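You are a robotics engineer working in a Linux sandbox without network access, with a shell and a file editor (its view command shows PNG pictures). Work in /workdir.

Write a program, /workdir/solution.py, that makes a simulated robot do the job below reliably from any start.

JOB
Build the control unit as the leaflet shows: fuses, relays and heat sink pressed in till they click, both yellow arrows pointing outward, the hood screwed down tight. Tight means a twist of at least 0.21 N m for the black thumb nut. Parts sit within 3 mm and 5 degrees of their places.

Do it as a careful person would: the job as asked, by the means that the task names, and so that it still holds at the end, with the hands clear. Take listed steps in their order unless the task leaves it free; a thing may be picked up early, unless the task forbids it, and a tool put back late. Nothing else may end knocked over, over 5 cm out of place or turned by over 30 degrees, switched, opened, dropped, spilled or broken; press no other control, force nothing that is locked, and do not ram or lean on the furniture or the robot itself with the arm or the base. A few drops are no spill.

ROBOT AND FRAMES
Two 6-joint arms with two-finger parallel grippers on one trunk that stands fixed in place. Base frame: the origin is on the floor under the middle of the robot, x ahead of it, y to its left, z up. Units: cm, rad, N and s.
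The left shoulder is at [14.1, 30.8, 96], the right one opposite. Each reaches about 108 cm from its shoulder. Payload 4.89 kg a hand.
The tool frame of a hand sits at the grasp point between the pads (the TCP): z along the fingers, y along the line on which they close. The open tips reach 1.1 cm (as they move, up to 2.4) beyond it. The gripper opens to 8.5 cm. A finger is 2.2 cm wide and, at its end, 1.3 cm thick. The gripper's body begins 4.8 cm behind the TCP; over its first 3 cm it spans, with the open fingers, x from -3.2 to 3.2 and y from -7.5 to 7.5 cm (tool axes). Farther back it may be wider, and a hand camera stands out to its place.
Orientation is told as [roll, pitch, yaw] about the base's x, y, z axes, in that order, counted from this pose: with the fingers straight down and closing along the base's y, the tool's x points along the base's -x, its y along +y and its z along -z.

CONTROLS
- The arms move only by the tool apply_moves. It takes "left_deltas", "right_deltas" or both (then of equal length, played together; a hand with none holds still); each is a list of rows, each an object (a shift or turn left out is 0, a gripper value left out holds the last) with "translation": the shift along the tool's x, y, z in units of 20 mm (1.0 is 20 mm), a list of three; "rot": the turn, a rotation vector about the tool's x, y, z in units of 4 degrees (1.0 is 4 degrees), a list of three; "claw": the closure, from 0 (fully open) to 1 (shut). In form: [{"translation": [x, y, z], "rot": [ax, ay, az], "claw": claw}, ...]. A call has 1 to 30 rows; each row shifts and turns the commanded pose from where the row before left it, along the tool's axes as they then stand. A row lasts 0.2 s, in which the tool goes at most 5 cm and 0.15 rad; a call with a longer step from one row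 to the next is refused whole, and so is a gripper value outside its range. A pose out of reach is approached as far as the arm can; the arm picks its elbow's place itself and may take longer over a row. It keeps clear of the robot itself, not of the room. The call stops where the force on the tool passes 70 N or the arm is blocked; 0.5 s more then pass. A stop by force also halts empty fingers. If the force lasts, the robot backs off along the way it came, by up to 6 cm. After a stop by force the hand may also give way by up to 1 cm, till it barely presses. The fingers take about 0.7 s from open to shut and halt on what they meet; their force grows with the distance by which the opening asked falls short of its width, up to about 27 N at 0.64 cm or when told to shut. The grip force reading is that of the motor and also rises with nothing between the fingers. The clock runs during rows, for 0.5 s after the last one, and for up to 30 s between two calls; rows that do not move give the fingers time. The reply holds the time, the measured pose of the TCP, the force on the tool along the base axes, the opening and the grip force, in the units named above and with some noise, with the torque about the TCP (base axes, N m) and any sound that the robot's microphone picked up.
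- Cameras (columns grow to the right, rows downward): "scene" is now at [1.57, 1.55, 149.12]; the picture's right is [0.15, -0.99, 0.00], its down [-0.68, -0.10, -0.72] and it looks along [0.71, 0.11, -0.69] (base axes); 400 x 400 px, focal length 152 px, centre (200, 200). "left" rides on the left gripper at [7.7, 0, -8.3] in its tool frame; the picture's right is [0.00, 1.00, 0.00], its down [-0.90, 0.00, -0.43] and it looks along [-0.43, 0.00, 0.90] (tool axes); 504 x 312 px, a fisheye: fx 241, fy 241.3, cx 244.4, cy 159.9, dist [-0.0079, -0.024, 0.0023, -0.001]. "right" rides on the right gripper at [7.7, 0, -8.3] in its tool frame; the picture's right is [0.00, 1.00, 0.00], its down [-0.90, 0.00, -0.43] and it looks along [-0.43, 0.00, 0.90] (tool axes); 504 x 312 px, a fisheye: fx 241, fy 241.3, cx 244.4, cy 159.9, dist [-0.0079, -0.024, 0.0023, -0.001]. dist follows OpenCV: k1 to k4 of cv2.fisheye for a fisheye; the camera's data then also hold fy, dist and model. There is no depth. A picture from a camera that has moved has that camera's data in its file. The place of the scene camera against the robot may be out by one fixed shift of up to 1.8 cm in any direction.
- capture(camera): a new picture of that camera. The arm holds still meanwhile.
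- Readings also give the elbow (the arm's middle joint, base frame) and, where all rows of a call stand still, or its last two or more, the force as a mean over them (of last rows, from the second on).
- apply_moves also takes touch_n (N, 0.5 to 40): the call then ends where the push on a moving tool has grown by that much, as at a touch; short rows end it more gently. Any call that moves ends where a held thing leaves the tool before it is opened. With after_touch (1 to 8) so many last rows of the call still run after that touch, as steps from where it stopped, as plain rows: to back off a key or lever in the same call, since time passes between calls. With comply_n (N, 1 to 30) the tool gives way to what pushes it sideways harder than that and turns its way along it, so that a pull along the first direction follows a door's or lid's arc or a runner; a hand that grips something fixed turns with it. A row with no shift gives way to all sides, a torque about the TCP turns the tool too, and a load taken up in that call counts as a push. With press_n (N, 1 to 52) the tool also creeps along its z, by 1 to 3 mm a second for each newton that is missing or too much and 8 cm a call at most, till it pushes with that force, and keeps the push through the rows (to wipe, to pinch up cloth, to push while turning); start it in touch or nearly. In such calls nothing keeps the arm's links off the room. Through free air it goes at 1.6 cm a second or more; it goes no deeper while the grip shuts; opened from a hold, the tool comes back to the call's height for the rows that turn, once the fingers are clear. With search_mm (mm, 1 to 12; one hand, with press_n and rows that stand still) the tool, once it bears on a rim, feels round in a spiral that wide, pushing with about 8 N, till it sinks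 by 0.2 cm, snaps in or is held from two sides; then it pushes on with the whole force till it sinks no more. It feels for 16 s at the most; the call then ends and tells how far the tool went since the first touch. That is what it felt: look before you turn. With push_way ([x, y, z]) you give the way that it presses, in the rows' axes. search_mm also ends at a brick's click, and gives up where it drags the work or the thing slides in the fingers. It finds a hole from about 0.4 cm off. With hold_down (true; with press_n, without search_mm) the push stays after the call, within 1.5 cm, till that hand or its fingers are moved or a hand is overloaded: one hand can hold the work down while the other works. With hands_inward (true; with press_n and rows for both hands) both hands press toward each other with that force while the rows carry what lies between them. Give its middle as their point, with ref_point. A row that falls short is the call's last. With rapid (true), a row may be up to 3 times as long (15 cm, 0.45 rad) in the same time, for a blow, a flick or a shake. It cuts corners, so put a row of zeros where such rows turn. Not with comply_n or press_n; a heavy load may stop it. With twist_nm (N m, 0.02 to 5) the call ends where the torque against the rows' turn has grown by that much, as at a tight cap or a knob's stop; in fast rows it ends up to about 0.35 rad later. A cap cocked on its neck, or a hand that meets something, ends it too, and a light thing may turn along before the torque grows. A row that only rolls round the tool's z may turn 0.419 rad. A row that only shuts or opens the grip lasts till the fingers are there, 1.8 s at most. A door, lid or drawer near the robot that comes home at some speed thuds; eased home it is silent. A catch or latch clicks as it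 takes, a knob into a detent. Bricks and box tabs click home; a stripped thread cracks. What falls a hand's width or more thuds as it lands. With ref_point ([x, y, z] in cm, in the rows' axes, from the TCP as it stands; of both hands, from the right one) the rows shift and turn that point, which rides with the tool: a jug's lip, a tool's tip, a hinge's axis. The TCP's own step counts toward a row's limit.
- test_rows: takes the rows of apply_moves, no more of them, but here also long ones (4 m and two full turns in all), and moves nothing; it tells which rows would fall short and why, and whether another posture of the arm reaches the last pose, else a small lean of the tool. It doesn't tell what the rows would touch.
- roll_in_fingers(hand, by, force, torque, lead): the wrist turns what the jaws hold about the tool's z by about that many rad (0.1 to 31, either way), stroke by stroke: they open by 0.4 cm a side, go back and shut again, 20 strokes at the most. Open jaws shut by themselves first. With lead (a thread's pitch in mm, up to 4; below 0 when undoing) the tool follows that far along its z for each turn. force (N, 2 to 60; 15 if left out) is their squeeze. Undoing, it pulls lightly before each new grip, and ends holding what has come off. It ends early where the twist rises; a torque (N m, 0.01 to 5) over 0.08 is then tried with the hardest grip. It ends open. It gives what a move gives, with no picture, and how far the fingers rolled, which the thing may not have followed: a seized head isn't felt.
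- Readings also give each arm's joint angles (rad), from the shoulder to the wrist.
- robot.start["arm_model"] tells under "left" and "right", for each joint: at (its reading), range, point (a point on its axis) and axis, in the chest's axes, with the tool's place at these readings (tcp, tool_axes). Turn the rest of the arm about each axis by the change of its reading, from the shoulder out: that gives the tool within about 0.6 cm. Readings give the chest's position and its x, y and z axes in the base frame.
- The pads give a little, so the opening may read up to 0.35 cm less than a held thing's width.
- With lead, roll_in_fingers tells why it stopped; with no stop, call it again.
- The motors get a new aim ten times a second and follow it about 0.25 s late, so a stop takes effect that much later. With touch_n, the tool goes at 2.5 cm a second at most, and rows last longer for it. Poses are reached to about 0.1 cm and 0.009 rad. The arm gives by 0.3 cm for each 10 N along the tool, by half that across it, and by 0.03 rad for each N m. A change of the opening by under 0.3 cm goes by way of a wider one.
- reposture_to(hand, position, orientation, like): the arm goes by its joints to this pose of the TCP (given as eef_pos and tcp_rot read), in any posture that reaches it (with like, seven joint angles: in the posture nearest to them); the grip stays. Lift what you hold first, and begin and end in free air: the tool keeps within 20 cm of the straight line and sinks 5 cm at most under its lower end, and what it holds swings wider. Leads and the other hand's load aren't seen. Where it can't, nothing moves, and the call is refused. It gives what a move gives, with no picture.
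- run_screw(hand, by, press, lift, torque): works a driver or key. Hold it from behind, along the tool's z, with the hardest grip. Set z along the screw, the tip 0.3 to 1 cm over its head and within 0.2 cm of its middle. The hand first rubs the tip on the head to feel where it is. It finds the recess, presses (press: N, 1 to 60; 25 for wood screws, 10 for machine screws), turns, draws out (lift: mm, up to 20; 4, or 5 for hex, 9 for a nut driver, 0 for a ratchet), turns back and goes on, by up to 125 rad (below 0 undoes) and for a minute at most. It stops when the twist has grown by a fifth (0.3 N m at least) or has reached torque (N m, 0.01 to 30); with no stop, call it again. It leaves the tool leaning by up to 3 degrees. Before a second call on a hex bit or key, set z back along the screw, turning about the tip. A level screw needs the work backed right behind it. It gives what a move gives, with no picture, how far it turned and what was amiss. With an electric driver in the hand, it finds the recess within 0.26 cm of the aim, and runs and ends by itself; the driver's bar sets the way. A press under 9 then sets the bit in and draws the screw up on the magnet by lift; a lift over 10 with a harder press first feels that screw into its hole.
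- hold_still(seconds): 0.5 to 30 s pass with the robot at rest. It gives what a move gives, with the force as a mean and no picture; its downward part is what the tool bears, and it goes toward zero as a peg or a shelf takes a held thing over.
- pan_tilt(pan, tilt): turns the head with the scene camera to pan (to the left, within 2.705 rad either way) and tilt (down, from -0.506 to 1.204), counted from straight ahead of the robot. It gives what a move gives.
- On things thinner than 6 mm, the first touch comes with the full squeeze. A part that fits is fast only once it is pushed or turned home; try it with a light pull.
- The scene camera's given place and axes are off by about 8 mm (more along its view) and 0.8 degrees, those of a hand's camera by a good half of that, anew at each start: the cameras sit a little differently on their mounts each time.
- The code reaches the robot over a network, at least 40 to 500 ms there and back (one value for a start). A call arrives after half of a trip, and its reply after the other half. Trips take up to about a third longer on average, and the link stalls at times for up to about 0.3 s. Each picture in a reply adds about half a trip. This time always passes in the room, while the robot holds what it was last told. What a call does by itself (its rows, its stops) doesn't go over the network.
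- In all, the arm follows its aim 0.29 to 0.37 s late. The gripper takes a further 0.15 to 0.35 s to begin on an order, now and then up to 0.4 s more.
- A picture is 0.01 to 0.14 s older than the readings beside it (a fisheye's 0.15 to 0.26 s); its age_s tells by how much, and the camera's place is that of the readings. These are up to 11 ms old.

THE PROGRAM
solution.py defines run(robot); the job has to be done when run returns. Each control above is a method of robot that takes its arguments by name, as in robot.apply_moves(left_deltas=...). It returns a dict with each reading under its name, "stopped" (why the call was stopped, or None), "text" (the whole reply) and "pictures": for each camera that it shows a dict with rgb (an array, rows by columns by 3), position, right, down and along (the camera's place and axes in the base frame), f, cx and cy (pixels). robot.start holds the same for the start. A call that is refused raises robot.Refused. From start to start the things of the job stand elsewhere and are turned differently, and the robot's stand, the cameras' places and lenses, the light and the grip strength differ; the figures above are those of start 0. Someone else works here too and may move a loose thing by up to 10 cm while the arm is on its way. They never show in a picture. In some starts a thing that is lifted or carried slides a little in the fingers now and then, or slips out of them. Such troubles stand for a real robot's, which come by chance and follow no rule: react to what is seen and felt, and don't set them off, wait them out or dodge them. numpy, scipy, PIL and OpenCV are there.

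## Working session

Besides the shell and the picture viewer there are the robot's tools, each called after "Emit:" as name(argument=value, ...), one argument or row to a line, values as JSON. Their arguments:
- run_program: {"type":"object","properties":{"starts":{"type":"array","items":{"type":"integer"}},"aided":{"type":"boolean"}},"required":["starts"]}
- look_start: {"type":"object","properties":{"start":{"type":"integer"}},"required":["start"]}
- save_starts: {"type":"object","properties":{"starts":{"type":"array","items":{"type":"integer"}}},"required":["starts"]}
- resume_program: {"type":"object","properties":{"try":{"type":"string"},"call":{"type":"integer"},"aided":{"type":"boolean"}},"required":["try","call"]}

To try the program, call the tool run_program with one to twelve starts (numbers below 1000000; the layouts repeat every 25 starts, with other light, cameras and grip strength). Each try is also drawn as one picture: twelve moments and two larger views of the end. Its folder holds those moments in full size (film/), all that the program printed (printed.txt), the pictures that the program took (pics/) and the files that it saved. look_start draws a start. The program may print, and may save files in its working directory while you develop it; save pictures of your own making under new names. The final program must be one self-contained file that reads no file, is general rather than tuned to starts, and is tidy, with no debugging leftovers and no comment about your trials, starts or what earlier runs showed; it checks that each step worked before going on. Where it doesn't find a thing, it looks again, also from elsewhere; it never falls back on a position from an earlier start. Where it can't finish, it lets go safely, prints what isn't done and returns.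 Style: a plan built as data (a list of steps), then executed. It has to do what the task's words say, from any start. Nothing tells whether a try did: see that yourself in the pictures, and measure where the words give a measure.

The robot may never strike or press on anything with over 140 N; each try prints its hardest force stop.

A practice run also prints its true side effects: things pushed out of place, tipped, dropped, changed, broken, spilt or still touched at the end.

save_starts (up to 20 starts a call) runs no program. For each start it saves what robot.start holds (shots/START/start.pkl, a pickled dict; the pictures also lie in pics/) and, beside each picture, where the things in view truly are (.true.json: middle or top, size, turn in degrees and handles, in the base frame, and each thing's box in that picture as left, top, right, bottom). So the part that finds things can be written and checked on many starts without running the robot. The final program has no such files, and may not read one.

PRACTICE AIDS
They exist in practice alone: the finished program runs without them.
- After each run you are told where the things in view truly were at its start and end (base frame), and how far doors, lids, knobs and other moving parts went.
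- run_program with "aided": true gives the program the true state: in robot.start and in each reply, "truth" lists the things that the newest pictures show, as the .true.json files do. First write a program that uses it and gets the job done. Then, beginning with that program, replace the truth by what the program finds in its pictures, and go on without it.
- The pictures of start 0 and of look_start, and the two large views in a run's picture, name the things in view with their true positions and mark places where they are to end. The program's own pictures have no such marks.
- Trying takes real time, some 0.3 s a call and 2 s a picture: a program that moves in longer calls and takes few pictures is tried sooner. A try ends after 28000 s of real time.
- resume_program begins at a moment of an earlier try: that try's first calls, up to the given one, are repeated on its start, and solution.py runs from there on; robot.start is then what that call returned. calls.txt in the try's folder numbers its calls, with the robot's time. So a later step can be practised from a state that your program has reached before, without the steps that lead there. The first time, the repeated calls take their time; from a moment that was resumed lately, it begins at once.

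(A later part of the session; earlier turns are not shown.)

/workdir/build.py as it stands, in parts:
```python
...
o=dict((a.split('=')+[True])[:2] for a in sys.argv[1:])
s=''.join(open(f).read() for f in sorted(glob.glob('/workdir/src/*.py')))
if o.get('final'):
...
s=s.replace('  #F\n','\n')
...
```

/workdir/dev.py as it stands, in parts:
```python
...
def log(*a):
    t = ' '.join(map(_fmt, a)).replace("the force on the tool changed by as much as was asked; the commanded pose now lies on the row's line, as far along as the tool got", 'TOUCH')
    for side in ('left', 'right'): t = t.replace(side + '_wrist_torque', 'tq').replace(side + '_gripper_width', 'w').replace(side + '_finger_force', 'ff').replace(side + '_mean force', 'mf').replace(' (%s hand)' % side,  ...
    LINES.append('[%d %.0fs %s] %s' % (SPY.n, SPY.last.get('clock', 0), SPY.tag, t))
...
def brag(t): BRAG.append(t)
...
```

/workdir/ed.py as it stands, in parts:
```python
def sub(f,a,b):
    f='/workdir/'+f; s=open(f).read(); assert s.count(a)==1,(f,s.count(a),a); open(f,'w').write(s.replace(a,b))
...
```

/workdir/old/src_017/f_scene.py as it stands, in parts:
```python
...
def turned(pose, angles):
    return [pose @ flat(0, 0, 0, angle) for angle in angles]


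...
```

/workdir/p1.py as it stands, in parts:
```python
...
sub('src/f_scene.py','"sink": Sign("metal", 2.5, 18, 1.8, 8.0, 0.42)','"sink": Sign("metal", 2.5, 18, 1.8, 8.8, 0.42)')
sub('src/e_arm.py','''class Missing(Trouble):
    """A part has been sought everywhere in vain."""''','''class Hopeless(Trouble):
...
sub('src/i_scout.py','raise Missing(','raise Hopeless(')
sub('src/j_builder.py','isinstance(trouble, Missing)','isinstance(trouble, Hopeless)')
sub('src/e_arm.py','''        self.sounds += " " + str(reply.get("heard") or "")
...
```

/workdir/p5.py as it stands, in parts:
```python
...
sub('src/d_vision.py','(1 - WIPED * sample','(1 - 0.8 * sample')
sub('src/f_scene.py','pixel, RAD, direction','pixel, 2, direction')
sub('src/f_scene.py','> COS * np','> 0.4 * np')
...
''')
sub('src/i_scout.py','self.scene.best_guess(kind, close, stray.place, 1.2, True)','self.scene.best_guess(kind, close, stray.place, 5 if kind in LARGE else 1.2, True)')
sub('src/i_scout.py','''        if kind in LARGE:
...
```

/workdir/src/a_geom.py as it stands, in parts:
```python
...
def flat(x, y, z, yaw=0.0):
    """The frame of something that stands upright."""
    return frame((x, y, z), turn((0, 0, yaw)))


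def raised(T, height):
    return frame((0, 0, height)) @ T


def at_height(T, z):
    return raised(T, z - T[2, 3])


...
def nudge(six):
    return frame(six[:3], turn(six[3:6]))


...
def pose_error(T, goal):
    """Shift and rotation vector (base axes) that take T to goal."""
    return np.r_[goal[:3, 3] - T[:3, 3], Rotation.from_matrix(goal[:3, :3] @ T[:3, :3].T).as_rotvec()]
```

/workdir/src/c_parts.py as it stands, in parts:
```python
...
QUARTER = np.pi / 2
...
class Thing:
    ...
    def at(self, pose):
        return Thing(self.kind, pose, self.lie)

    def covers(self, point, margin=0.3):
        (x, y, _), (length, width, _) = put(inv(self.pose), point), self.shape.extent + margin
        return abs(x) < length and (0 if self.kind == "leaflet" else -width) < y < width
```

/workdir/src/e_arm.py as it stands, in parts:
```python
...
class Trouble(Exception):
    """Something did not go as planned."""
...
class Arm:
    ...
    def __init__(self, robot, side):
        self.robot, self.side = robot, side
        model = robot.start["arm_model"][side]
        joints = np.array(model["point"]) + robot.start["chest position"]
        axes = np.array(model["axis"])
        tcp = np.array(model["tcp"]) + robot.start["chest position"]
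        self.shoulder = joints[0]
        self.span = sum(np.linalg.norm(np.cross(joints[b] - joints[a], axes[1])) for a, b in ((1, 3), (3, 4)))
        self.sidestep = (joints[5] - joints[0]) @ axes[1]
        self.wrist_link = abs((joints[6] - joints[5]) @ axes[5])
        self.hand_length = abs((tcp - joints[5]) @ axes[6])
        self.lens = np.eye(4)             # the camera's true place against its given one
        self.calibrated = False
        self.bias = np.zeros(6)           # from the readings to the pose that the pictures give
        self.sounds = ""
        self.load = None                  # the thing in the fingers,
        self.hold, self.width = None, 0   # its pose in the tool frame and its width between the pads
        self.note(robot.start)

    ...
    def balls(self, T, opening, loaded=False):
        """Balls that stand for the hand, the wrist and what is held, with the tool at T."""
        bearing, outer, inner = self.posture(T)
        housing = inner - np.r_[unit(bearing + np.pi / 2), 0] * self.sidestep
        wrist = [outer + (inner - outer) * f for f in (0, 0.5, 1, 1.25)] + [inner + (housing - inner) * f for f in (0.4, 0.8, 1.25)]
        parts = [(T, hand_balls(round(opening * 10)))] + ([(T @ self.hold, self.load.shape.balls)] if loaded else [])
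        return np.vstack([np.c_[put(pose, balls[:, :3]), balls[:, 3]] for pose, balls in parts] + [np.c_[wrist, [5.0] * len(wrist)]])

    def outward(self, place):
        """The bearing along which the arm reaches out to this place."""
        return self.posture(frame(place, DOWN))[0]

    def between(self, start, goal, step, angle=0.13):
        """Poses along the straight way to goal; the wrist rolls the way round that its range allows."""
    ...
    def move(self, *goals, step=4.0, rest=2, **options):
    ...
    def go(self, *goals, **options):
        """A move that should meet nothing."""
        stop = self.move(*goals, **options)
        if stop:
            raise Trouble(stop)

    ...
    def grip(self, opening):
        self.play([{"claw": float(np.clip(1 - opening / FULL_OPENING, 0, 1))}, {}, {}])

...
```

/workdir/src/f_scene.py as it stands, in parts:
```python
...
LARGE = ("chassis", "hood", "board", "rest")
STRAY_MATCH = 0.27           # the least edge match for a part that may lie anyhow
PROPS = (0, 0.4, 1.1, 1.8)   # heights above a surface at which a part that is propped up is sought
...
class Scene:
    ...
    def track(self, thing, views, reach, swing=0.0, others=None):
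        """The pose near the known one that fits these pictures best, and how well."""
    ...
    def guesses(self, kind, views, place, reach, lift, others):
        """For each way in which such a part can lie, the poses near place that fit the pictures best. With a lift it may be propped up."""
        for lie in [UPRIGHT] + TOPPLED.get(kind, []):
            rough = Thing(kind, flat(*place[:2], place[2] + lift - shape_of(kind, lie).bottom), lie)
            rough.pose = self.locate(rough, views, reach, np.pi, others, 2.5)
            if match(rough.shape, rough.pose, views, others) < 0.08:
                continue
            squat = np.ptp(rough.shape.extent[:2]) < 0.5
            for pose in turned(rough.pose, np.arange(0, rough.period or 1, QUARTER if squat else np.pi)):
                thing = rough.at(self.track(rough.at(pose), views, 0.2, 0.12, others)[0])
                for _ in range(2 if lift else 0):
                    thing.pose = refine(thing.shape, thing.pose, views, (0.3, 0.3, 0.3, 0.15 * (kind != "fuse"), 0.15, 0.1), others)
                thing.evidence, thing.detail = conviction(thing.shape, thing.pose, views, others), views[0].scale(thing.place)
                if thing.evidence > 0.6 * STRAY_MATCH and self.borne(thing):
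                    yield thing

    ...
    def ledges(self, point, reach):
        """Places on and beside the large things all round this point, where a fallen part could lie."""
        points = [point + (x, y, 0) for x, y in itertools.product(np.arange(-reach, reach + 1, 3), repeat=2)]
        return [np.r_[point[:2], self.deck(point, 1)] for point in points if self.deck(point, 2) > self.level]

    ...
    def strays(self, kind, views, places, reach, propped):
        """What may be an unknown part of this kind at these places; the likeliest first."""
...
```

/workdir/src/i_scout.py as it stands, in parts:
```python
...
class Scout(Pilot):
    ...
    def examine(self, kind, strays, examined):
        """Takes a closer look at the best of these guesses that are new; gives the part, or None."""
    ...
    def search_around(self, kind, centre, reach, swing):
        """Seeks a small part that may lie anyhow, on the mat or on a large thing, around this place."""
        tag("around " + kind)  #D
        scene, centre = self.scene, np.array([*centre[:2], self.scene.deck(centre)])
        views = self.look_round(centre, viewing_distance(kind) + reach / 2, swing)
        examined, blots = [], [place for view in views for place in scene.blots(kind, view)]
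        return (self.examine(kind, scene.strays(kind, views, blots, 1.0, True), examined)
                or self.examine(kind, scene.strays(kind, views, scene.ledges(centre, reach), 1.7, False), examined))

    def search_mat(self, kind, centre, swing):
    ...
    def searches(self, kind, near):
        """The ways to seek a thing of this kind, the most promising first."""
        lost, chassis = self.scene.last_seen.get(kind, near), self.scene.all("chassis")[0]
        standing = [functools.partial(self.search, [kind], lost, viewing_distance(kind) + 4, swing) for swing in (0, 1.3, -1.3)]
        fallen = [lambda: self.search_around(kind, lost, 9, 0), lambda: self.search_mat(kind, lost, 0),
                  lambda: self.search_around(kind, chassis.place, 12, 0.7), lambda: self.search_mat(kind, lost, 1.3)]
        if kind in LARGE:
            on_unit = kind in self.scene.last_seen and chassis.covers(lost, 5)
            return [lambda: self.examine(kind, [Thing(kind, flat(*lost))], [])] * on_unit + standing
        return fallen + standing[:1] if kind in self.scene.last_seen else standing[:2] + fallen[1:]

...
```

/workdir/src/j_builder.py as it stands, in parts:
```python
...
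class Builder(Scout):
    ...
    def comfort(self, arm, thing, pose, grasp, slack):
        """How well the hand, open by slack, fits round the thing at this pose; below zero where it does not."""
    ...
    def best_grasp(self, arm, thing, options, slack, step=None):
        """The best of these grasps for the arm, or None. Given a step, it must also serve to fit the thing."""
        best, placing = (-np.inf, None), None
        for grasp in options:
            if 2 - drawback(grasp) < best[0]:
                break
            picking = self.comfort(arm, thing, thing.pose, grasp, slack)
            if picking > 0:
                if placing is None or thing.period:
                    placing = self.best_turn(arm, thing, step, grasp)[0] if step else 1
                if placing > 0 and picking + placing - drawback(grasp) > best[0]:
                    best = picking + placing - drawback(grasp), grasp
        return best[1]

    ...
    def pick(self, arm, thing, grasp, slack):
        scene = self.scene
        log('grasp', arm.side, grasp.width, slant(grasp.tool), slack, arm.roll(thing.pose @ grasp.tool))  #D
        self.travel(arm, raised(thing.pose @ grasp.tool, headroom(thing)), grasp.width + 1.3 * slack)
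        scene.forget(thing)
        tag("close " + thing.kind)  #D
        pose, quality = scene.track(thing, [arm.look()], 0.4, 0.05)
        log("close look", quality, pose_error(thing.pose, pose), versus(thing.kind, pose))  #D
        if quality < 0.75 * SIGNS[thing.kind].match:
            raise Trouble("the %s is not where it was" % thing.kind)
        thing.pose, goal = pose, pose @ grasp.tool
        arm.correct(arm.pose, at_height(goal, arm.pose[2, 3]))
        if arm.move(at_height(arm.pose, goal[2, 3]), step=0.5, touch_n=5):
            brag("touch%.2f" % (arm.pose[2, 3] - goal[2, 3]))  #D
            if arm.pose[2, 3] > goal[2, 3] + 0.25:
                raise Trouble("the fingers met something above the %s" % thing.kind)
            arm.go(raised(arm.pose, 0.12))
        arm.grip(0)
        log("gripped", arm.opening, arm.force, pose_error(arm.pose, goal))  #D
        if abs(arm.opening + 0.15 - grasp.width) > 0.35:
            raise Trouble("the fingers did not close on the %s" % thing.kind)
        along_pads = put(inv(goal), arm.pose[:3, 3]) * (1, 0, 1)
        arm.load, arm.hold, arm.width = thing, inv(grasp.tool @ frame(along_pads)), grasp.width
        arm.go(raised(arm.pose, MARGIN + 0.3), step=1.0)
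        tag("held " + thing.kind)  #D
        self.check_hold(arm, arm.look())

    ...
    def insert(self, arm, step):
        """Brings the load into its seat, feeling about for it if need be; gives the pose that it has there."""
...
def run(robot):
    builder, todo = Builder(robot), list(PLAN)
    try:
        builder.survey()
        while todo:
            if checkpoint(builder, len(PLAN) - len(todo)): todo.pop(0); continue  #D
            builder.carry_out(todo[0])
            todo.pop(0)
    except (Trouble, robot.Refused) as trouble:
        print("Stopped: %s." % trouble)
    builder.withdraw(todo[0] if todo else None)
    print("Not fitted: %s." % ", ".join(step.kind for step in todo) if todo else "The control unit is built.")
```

```bash
cd /workdir && cp -r src old/src_023 && cat > /tmp/e1.py <<'EOF'
import sys; sys.path.insert(0,'/workdir')
from ed import *
sub('src/i_scout.py','''            on_unit = kind in self.scene.last_seen and chassis.covers(lost, 5)
            return [lambda: self.examine(kind, [Thing(kind, flat(*lost))], [])] * on_unit + standing
''','''            on_unit = kind in self.scene.last_seen and chassis.covers(lost, 5)
            return ([lambda: self.examine(kind, [Thing(kind, flat(*lost))], [])] if on_unit else []) + standing
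''')
sub('src/i_scout.py','''        return (self.examine(kind, scene.strays(kind, views, blots, 1.0, True), examined)
                or self.examine(kind, scene.strays(kind, views, scene.ledges(centre, reach), 1.7, False), examined))
''','''        ledges = scene.ledges(centre, reach)
        rounds = [(blots, 1.0, True), (ledges, 1.7, False)] + [(ledges, 1.7, True)] * (kind == "fuse")
        return next(filter(None, (self.examine(kind, scene.strays(kind, views, *where), examined) for where in rounds)), None)
''')
sub('src/e_arm.py','''        wrist = [outer + (inner - outer) * f for f in (0, 0.5, 1, 1.25)] + [inner + (housing - inner) * f for f in (0.4, 0.8, 1.25)]
''','''        wrist = [start + (end - start) * f for start, end in ((outer, inner), (inner, housing)) for f in np.linspace(0, 1.25, 6)]
''')
sub('src/e_arm.py','[5.0] * len(wrist)','[5.2] * len(wrist)')
sub('src/e_arm.py','''        self.load = None                  # the thing in the fingers,
''','''        self.snags = []                   # tool poses in which a grasp has failed
        self.load = None                  # the thing in the fingers,
''')
sub('src/e_arm.py','''    def outward(self, place):
''','''    def snagged(self, T):
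        return any(np.linalg.norm(error[:3]) < 1.5 and np.linalg.norm(error[3:]) < 0.3 for error in (pose_error(T, U) for U in self.snags))

    def outward(self, place):
''')
sub('src/j_builder.py','''            picking = self.comfort(arm, thing, thing.pose, grasp, slack)
            if picking > 0:
''','''            picking = self.comfort(arm, thing, thing.pose, grasp, slack)
            if picking > (0.65 if grasp.next_lie else 0) and not arm.snagged(thing.pose @ grasp.tool):
''')
between('src/j_builder.py','''        if arm.move(at_height(arm.pose, goal[2, 3]), step=0.5, touch_n=5):
''','''        along_pads = put''','''        touched = arm.move(at_height(arm.pose, goal[2, 3]), step=0.5, touch_n=5)
        if touched: brag("touch%.2f" % (arm.pose[2, 3] - goal[2, 3]))  #D
        if arm.pose[2, 3] > goal[2, 3] + 0.25:
            arm.snags.append(goal)
            raise Trouble("the fingers met something above the %s" % thing.kind)
        if touched:
            arm.go(raised(arm.pose, 0.12))
        arm.grip(0)
        log("gripped", arm.opening, arm.force, pose_error(arm.pose, goal))  #D
        if abs(arm.opening + 0.15 - grasp.width) > 0.35:
            arm.snags.append(goal)
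            raise Trouble("the fingers did not close on the %s" % thing.kind)
''')
sub('src/f_scene.py','STRAY_MATCH = 0.27 ','STRAY_MATCH = 0.23 ')
sub('src/f_scene.py','''            for pose in turned(rough.pose, np.arange(0, rough.period or 1, QUARTER if squat else np.pi)):
                thing = rough.at(self.track(rough.at(pose), views, 0.2, 0.12, others)[0])
''','''            turns = turned(rough.pose, np.arange(0, rough.period or 1, QUARTER if squat else np.pi))
            for pose, pitch in itertools.product(turns, (0, 0.3, -0.3) if lift and kind == "fuse" else (0,)):
                thing = rough.at(self.track(rough.at(pose @ nudge((0, 0, 0, 0, pitch, 0))), views, 0.2 + abs(pitch), 0.12, others)[0])
''')
sub('src/f_scene.py','thing.evidence > 0.6 * STRAY_MATCH','thing.evidence > 0.7 * STRAY_MATCH')
sub('src/j_builder.py','''    except (Trouble, robot.Refused) as trouble:
        print("Stopped: %s." % trouble)
''','''    except Exception as trouble:
        if not isinstance(trouble, (Trouble, robot.Refused)): log(_tb.format_exc()); brag('CRASH ' + _tb.format_exc()[-300:])  #D
        print("Stopped: %s." % trouble)
''')
EOF
python /tmp/e1.py && python build.py && timeout 500 python t18.py 2>&1 | tail -60
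```

```text
2111 lines
('023_start104', (538, 540, 542)) [538, 540, 542]
    z76.0 0 U ev 0.23 m 0.27 slant 0.00 gap -0.01 True [72.45 30.48 76.48]
    z76.0 0.4 U ev 0.17 m 0.26 slant 0.28 gap -0.21 True [72.38 31.   76.79]
    z76.0 0.4 U ev 0.41 m 0.37 slant 0.34 gap -0.04 True [72.42 30.41 77.04]
    z76.0 1.1 U ev 0.18 m 0.24 slant 0.03 gap 0.19 True [72.38 30.62 77.6 ]
    z76.0 1.1 U ev 0.21 m 0.24 slant 0.41 gap 0.48 False [72.37 30.6  77.67]
('023_start114', (243, 245, 247)) [243, 245, 247]
    z74.8 0 U ev 0.17 m 0.24 slant 0.00 gap -0.00 True [ 78.55 -42.22  74.77]
    z74.8 0 T ev 0.20 m 0.30 slant 0.00 gap -0.00 True [ 78.5  -42.26  74.77]
    z74.8 0 T ev 0.29 m 0.41 slant 0.00 gap -0.00 True [ 78.68 -42.06  74.77]
    z74.8 0.4 U ev 0.26 m 0.31 slant 0.12 gap 0.09 True [ 78.47 -42.33  74.93]
    z74.8 0.4 T ev 0.24 m 0.35 slant 0.01 gap 0.28 True [ 78.48 -42.27  75.06]
    z74.8 0.4 T ev 0.21 m 0.34 slant 0.00 gap 0.35 False [ 78.61 -42.11  75.13]
    z74.8 1.1 U ev 0.17 m 0.23 slant 0.20 gap 0.92 False [ 78.53 -42.22  75.8 ]
    z74.8 1.1 T ev 0.20 m 0.28 slant 0.03 gap 0.76 False [ 78.34 -42.32  75.54]
('023_start103', (331, 333, 335)) [331, 333, 335]
    z74.7 1.8 U ev 0.34 m 0.33 slant 0.04 gap 0.10 True [75.41 32.2  77.18]
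    z74.7 1.8 U ev 0.37 m 0.33 slant 0.04 gap 0.10 True [75.41 32.19 77.16]
    z74.7 1.8 U ev 0.33 m 0.32 slant 0.04 gap 0.11 True [75.41 32.2  77.18]
    z76.0 0.4 U ev 0.34 m 0.33 slant 0.04 gap 0.10 True [75.41 32.2  77.18]
    z76.0 0.4 U ev 0.34 m 0.33 slant 0.04 gap 0.11 True [75.41 32.2  77.18]
    z76.0 0.4 U ev 0.20 m 0.22 slant 0.22 gap 0.16 True [75.31 32.51 77.05]
    z76.0 1.1 U ev 0.33 m 0.33 slant 0.04 gap 0.10 True [75.41 32.2  77.18]
    z76.0 1.1 U ev 0.34 m 0.33 slant 0.04 gap 0.10 True [75.41 32.2  77.18]
    z76.0 1.1 U ev 0.25 m 0.27 slant 0.31 gap 0.58 True [75.33 32.18 77.41]
('023_start100', (172, 174, 176)) [172, 174, 176]
    z74.6 0 U ev 0.30 m 0.45 slant 0.00 gap -0.00 True [75.93 30.59 74.64]
    z74.6 0.4 U ev 0.32 m 0.46 slant 0.03 gap 0.04 True [75.94 30.61 74.7 ]
    z74.6 0.4 T ev 0.19 m 0.19 slant 0.01 gap 0.41 False [75.73 30.64 75.06]
    z74.6 0.4 T ev 0.16 m 0.20 slant 0.27 gap 0.36 False [75.68 30.18 75.14]
    z74.6 1.1 U ev 0.22 m 0.15 slant 0.06 gap 1.11 False [75.91 30.58 75.78]
    z74.6 1.1 T ev 0.18 m 0.20 slant 0.10 gap 1.06 False [75.82 30.56 75.75]
('023_start109', (227, 229, 231)) [227, 229, 231]
    z74.1 0 U ev 0.30 m 0.37 slant 0.00 gap -0.01 True [ 88.7  -25.11  74.59]
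    z74.1 0.4 U ev 0.22 m 0.26 slant 0.06 gap 0.32 False [ 88.7  -25.37  75.02]
    z74.1 0.4 U ev 0.26 m 0.28 slant 0.31 gap -0.43 False [ 88.73 -25.21  74.71]
    z74.1 0.4 U ev 0.23 m 0.32 slant 0.39 gap -0.33 True [ 88.65 -25.27  74.95]
('023_start104', (486, 488, 490)) [486, 488, 490]
    z74.0 0 U ev 0.34 m 0.38 slant 0.00 gap -0.01 True [83.42 38.12 74.49]
    z74.0 0.4 U ev 0.25 m 0.34 slant 0.11 gap -0.21 True [83.41 38.14 74.48]
    z74.0 0.4 U ev 0.26 m 0.30 slant 0.33 gap -0.38 False [83.36 38.16 74.69]
    z74.0 0.4 U ev 0.25 m 0.29 slant 0.30 gap -0.15 True [83.42 38.24 74.87]
    z74.0 1.1 U ev 0.18 m 0.24 slant 0.50 gap 0.01 True [83.33 38.22 75.34]
```

```bash
cd /workdir && (timeout 560 python t7.py 0 1 2 3 4 5 6 7 8 9 10 11 12 > /tmp/t7a.txt 2>&1 & timeout 560 python t7.py 13 14 15 16 17 18 19 20 21 22 23 24 > /tmp/t7b.txt 2>&1; wait); cat /tmp/t7a.txt /tmp/t7b.txt
```

```text
0 left 21s sp sp sp bo fu fu si re re in down-fan fa ho0.3 nu nu
1 left 22s sp sp sp sp bo fu fu si down-rel re re in fa ho0.5 nu nu
2 right 20s sp sp sp sp bo fu fu si re in fa ho0.4 nu down-nut nu
3 left 25s sp sp bo fu fu si down-rel re re in fa ho0.4 nu nu
4 left 20s sp sp bo fu fu si re re in fa ho0.3 nu nu
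5 left 23s sp sp sp sp bo fu fu si re re down-inl in fa ho0.3 nu nu
6 left 21s sp sp bo fu fu si re re down-inl in fa ho0.5 down-nut nu nu
7 left 25s sp down-spa sp sp bo fu fu si down-rel re re in fa ho0.4 down-nut nu nu
8 left 18s sp bo fu fu si re down-rel re in fa ho0.5 nu nu
9 right 20s sp sp sp bo fu fu si re re in down-fan fa ho0.6 nu down-nut nu
10 right 15s sp sp sp bo fu fu si re re in fa ho0.4 nu
11 right 13s sp sp bo fu fu si re re in down-fan fa ho0.5 nu nu
12 left 15s sp sp sp bo fu fu si re down-rel re in down-fan fa ho0.3 nu nu
13 left 19s sp sp bo fu fu si re re in fa ho0.3 nu nu
14 right 21s sp sp sp sp bo fu fu si re re in fa ho0.4 down-nut nu down-nut nu
15 left 22s sp sp bo fu fu si re re down-inl in fa ho0.4 nu nu
16 right 20s sp sp sp bo fu fu si re re in fa ho0.4 down-nut nu
17 left 18s sp sp sp bo fu si re re in fa ho0.0 nu nu
18 right 18s sp sp sp bo fu fu si re re down-inl in down-fan fa ho0.8 nu nu
19 left 22s sp sp sp bo fu fu si down-rel re in fa ho0.5 nu down-nut nu
20 left 20s sp sp sp bo fu fu si re re down-inl in fa ho0.6 nu
21 right 22s sp sp sp sp bo fu fu si re re in fa ho0.7 down-nut nu nu
22 left 16s sp bo fu fu si re down-inl in fa ho0.5 nu down-nut nu
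23 left 15s sp bo fu fu down-rel re re in fa ho0.5 nu nu
24 left 14s bo fu fu si re in fa ho0.3 nu nu
```

```bash
cd /workdir && python build.py exp=exp.txt
```

```text
103 [-0.7, -0.6, 0.6, 0.5, 0.3, 0.8, 35, 48, 102, 55, 9, 99]
104 [-0.4, -0.2, 0.5, 0.4, 0.2, 0.8, 48, 44, 101, 56, 2, 99]
100 [-0.7, -0.4, 0.6, 0.5, 0.3, 0.7, 40, 52, 101, 56, 6, 104]
102 [0.5, 0.5, -0.5, -0.4, -0.3, 0.9, 63, 0, 101, 40, -46, 99]
114 [0.5, 0.4, -0.3, -0.2, -0.3, 0.8, 56, -3, 105, 49, -43, 105]
105 [-0.5, -0.0, 0.4, 0.2, 0.2, 0.8, 54, 53, 105, 55, -9, 106]
106 [-0.3, -0.0, 0.4, 0.4, 0.1, 0.6, 54, 41, 106, 61, -4, 101]
108 [-0.6, -0.3, 0.4, 0.3, 0.2, 0.8, 43, 49, 105, 56, -5, 109]
109 [0.4, 0.3, -0.3, 0.2, -0.3, 0.9, 56, 7, 104, 64, -49, 104]
2111 lines
```

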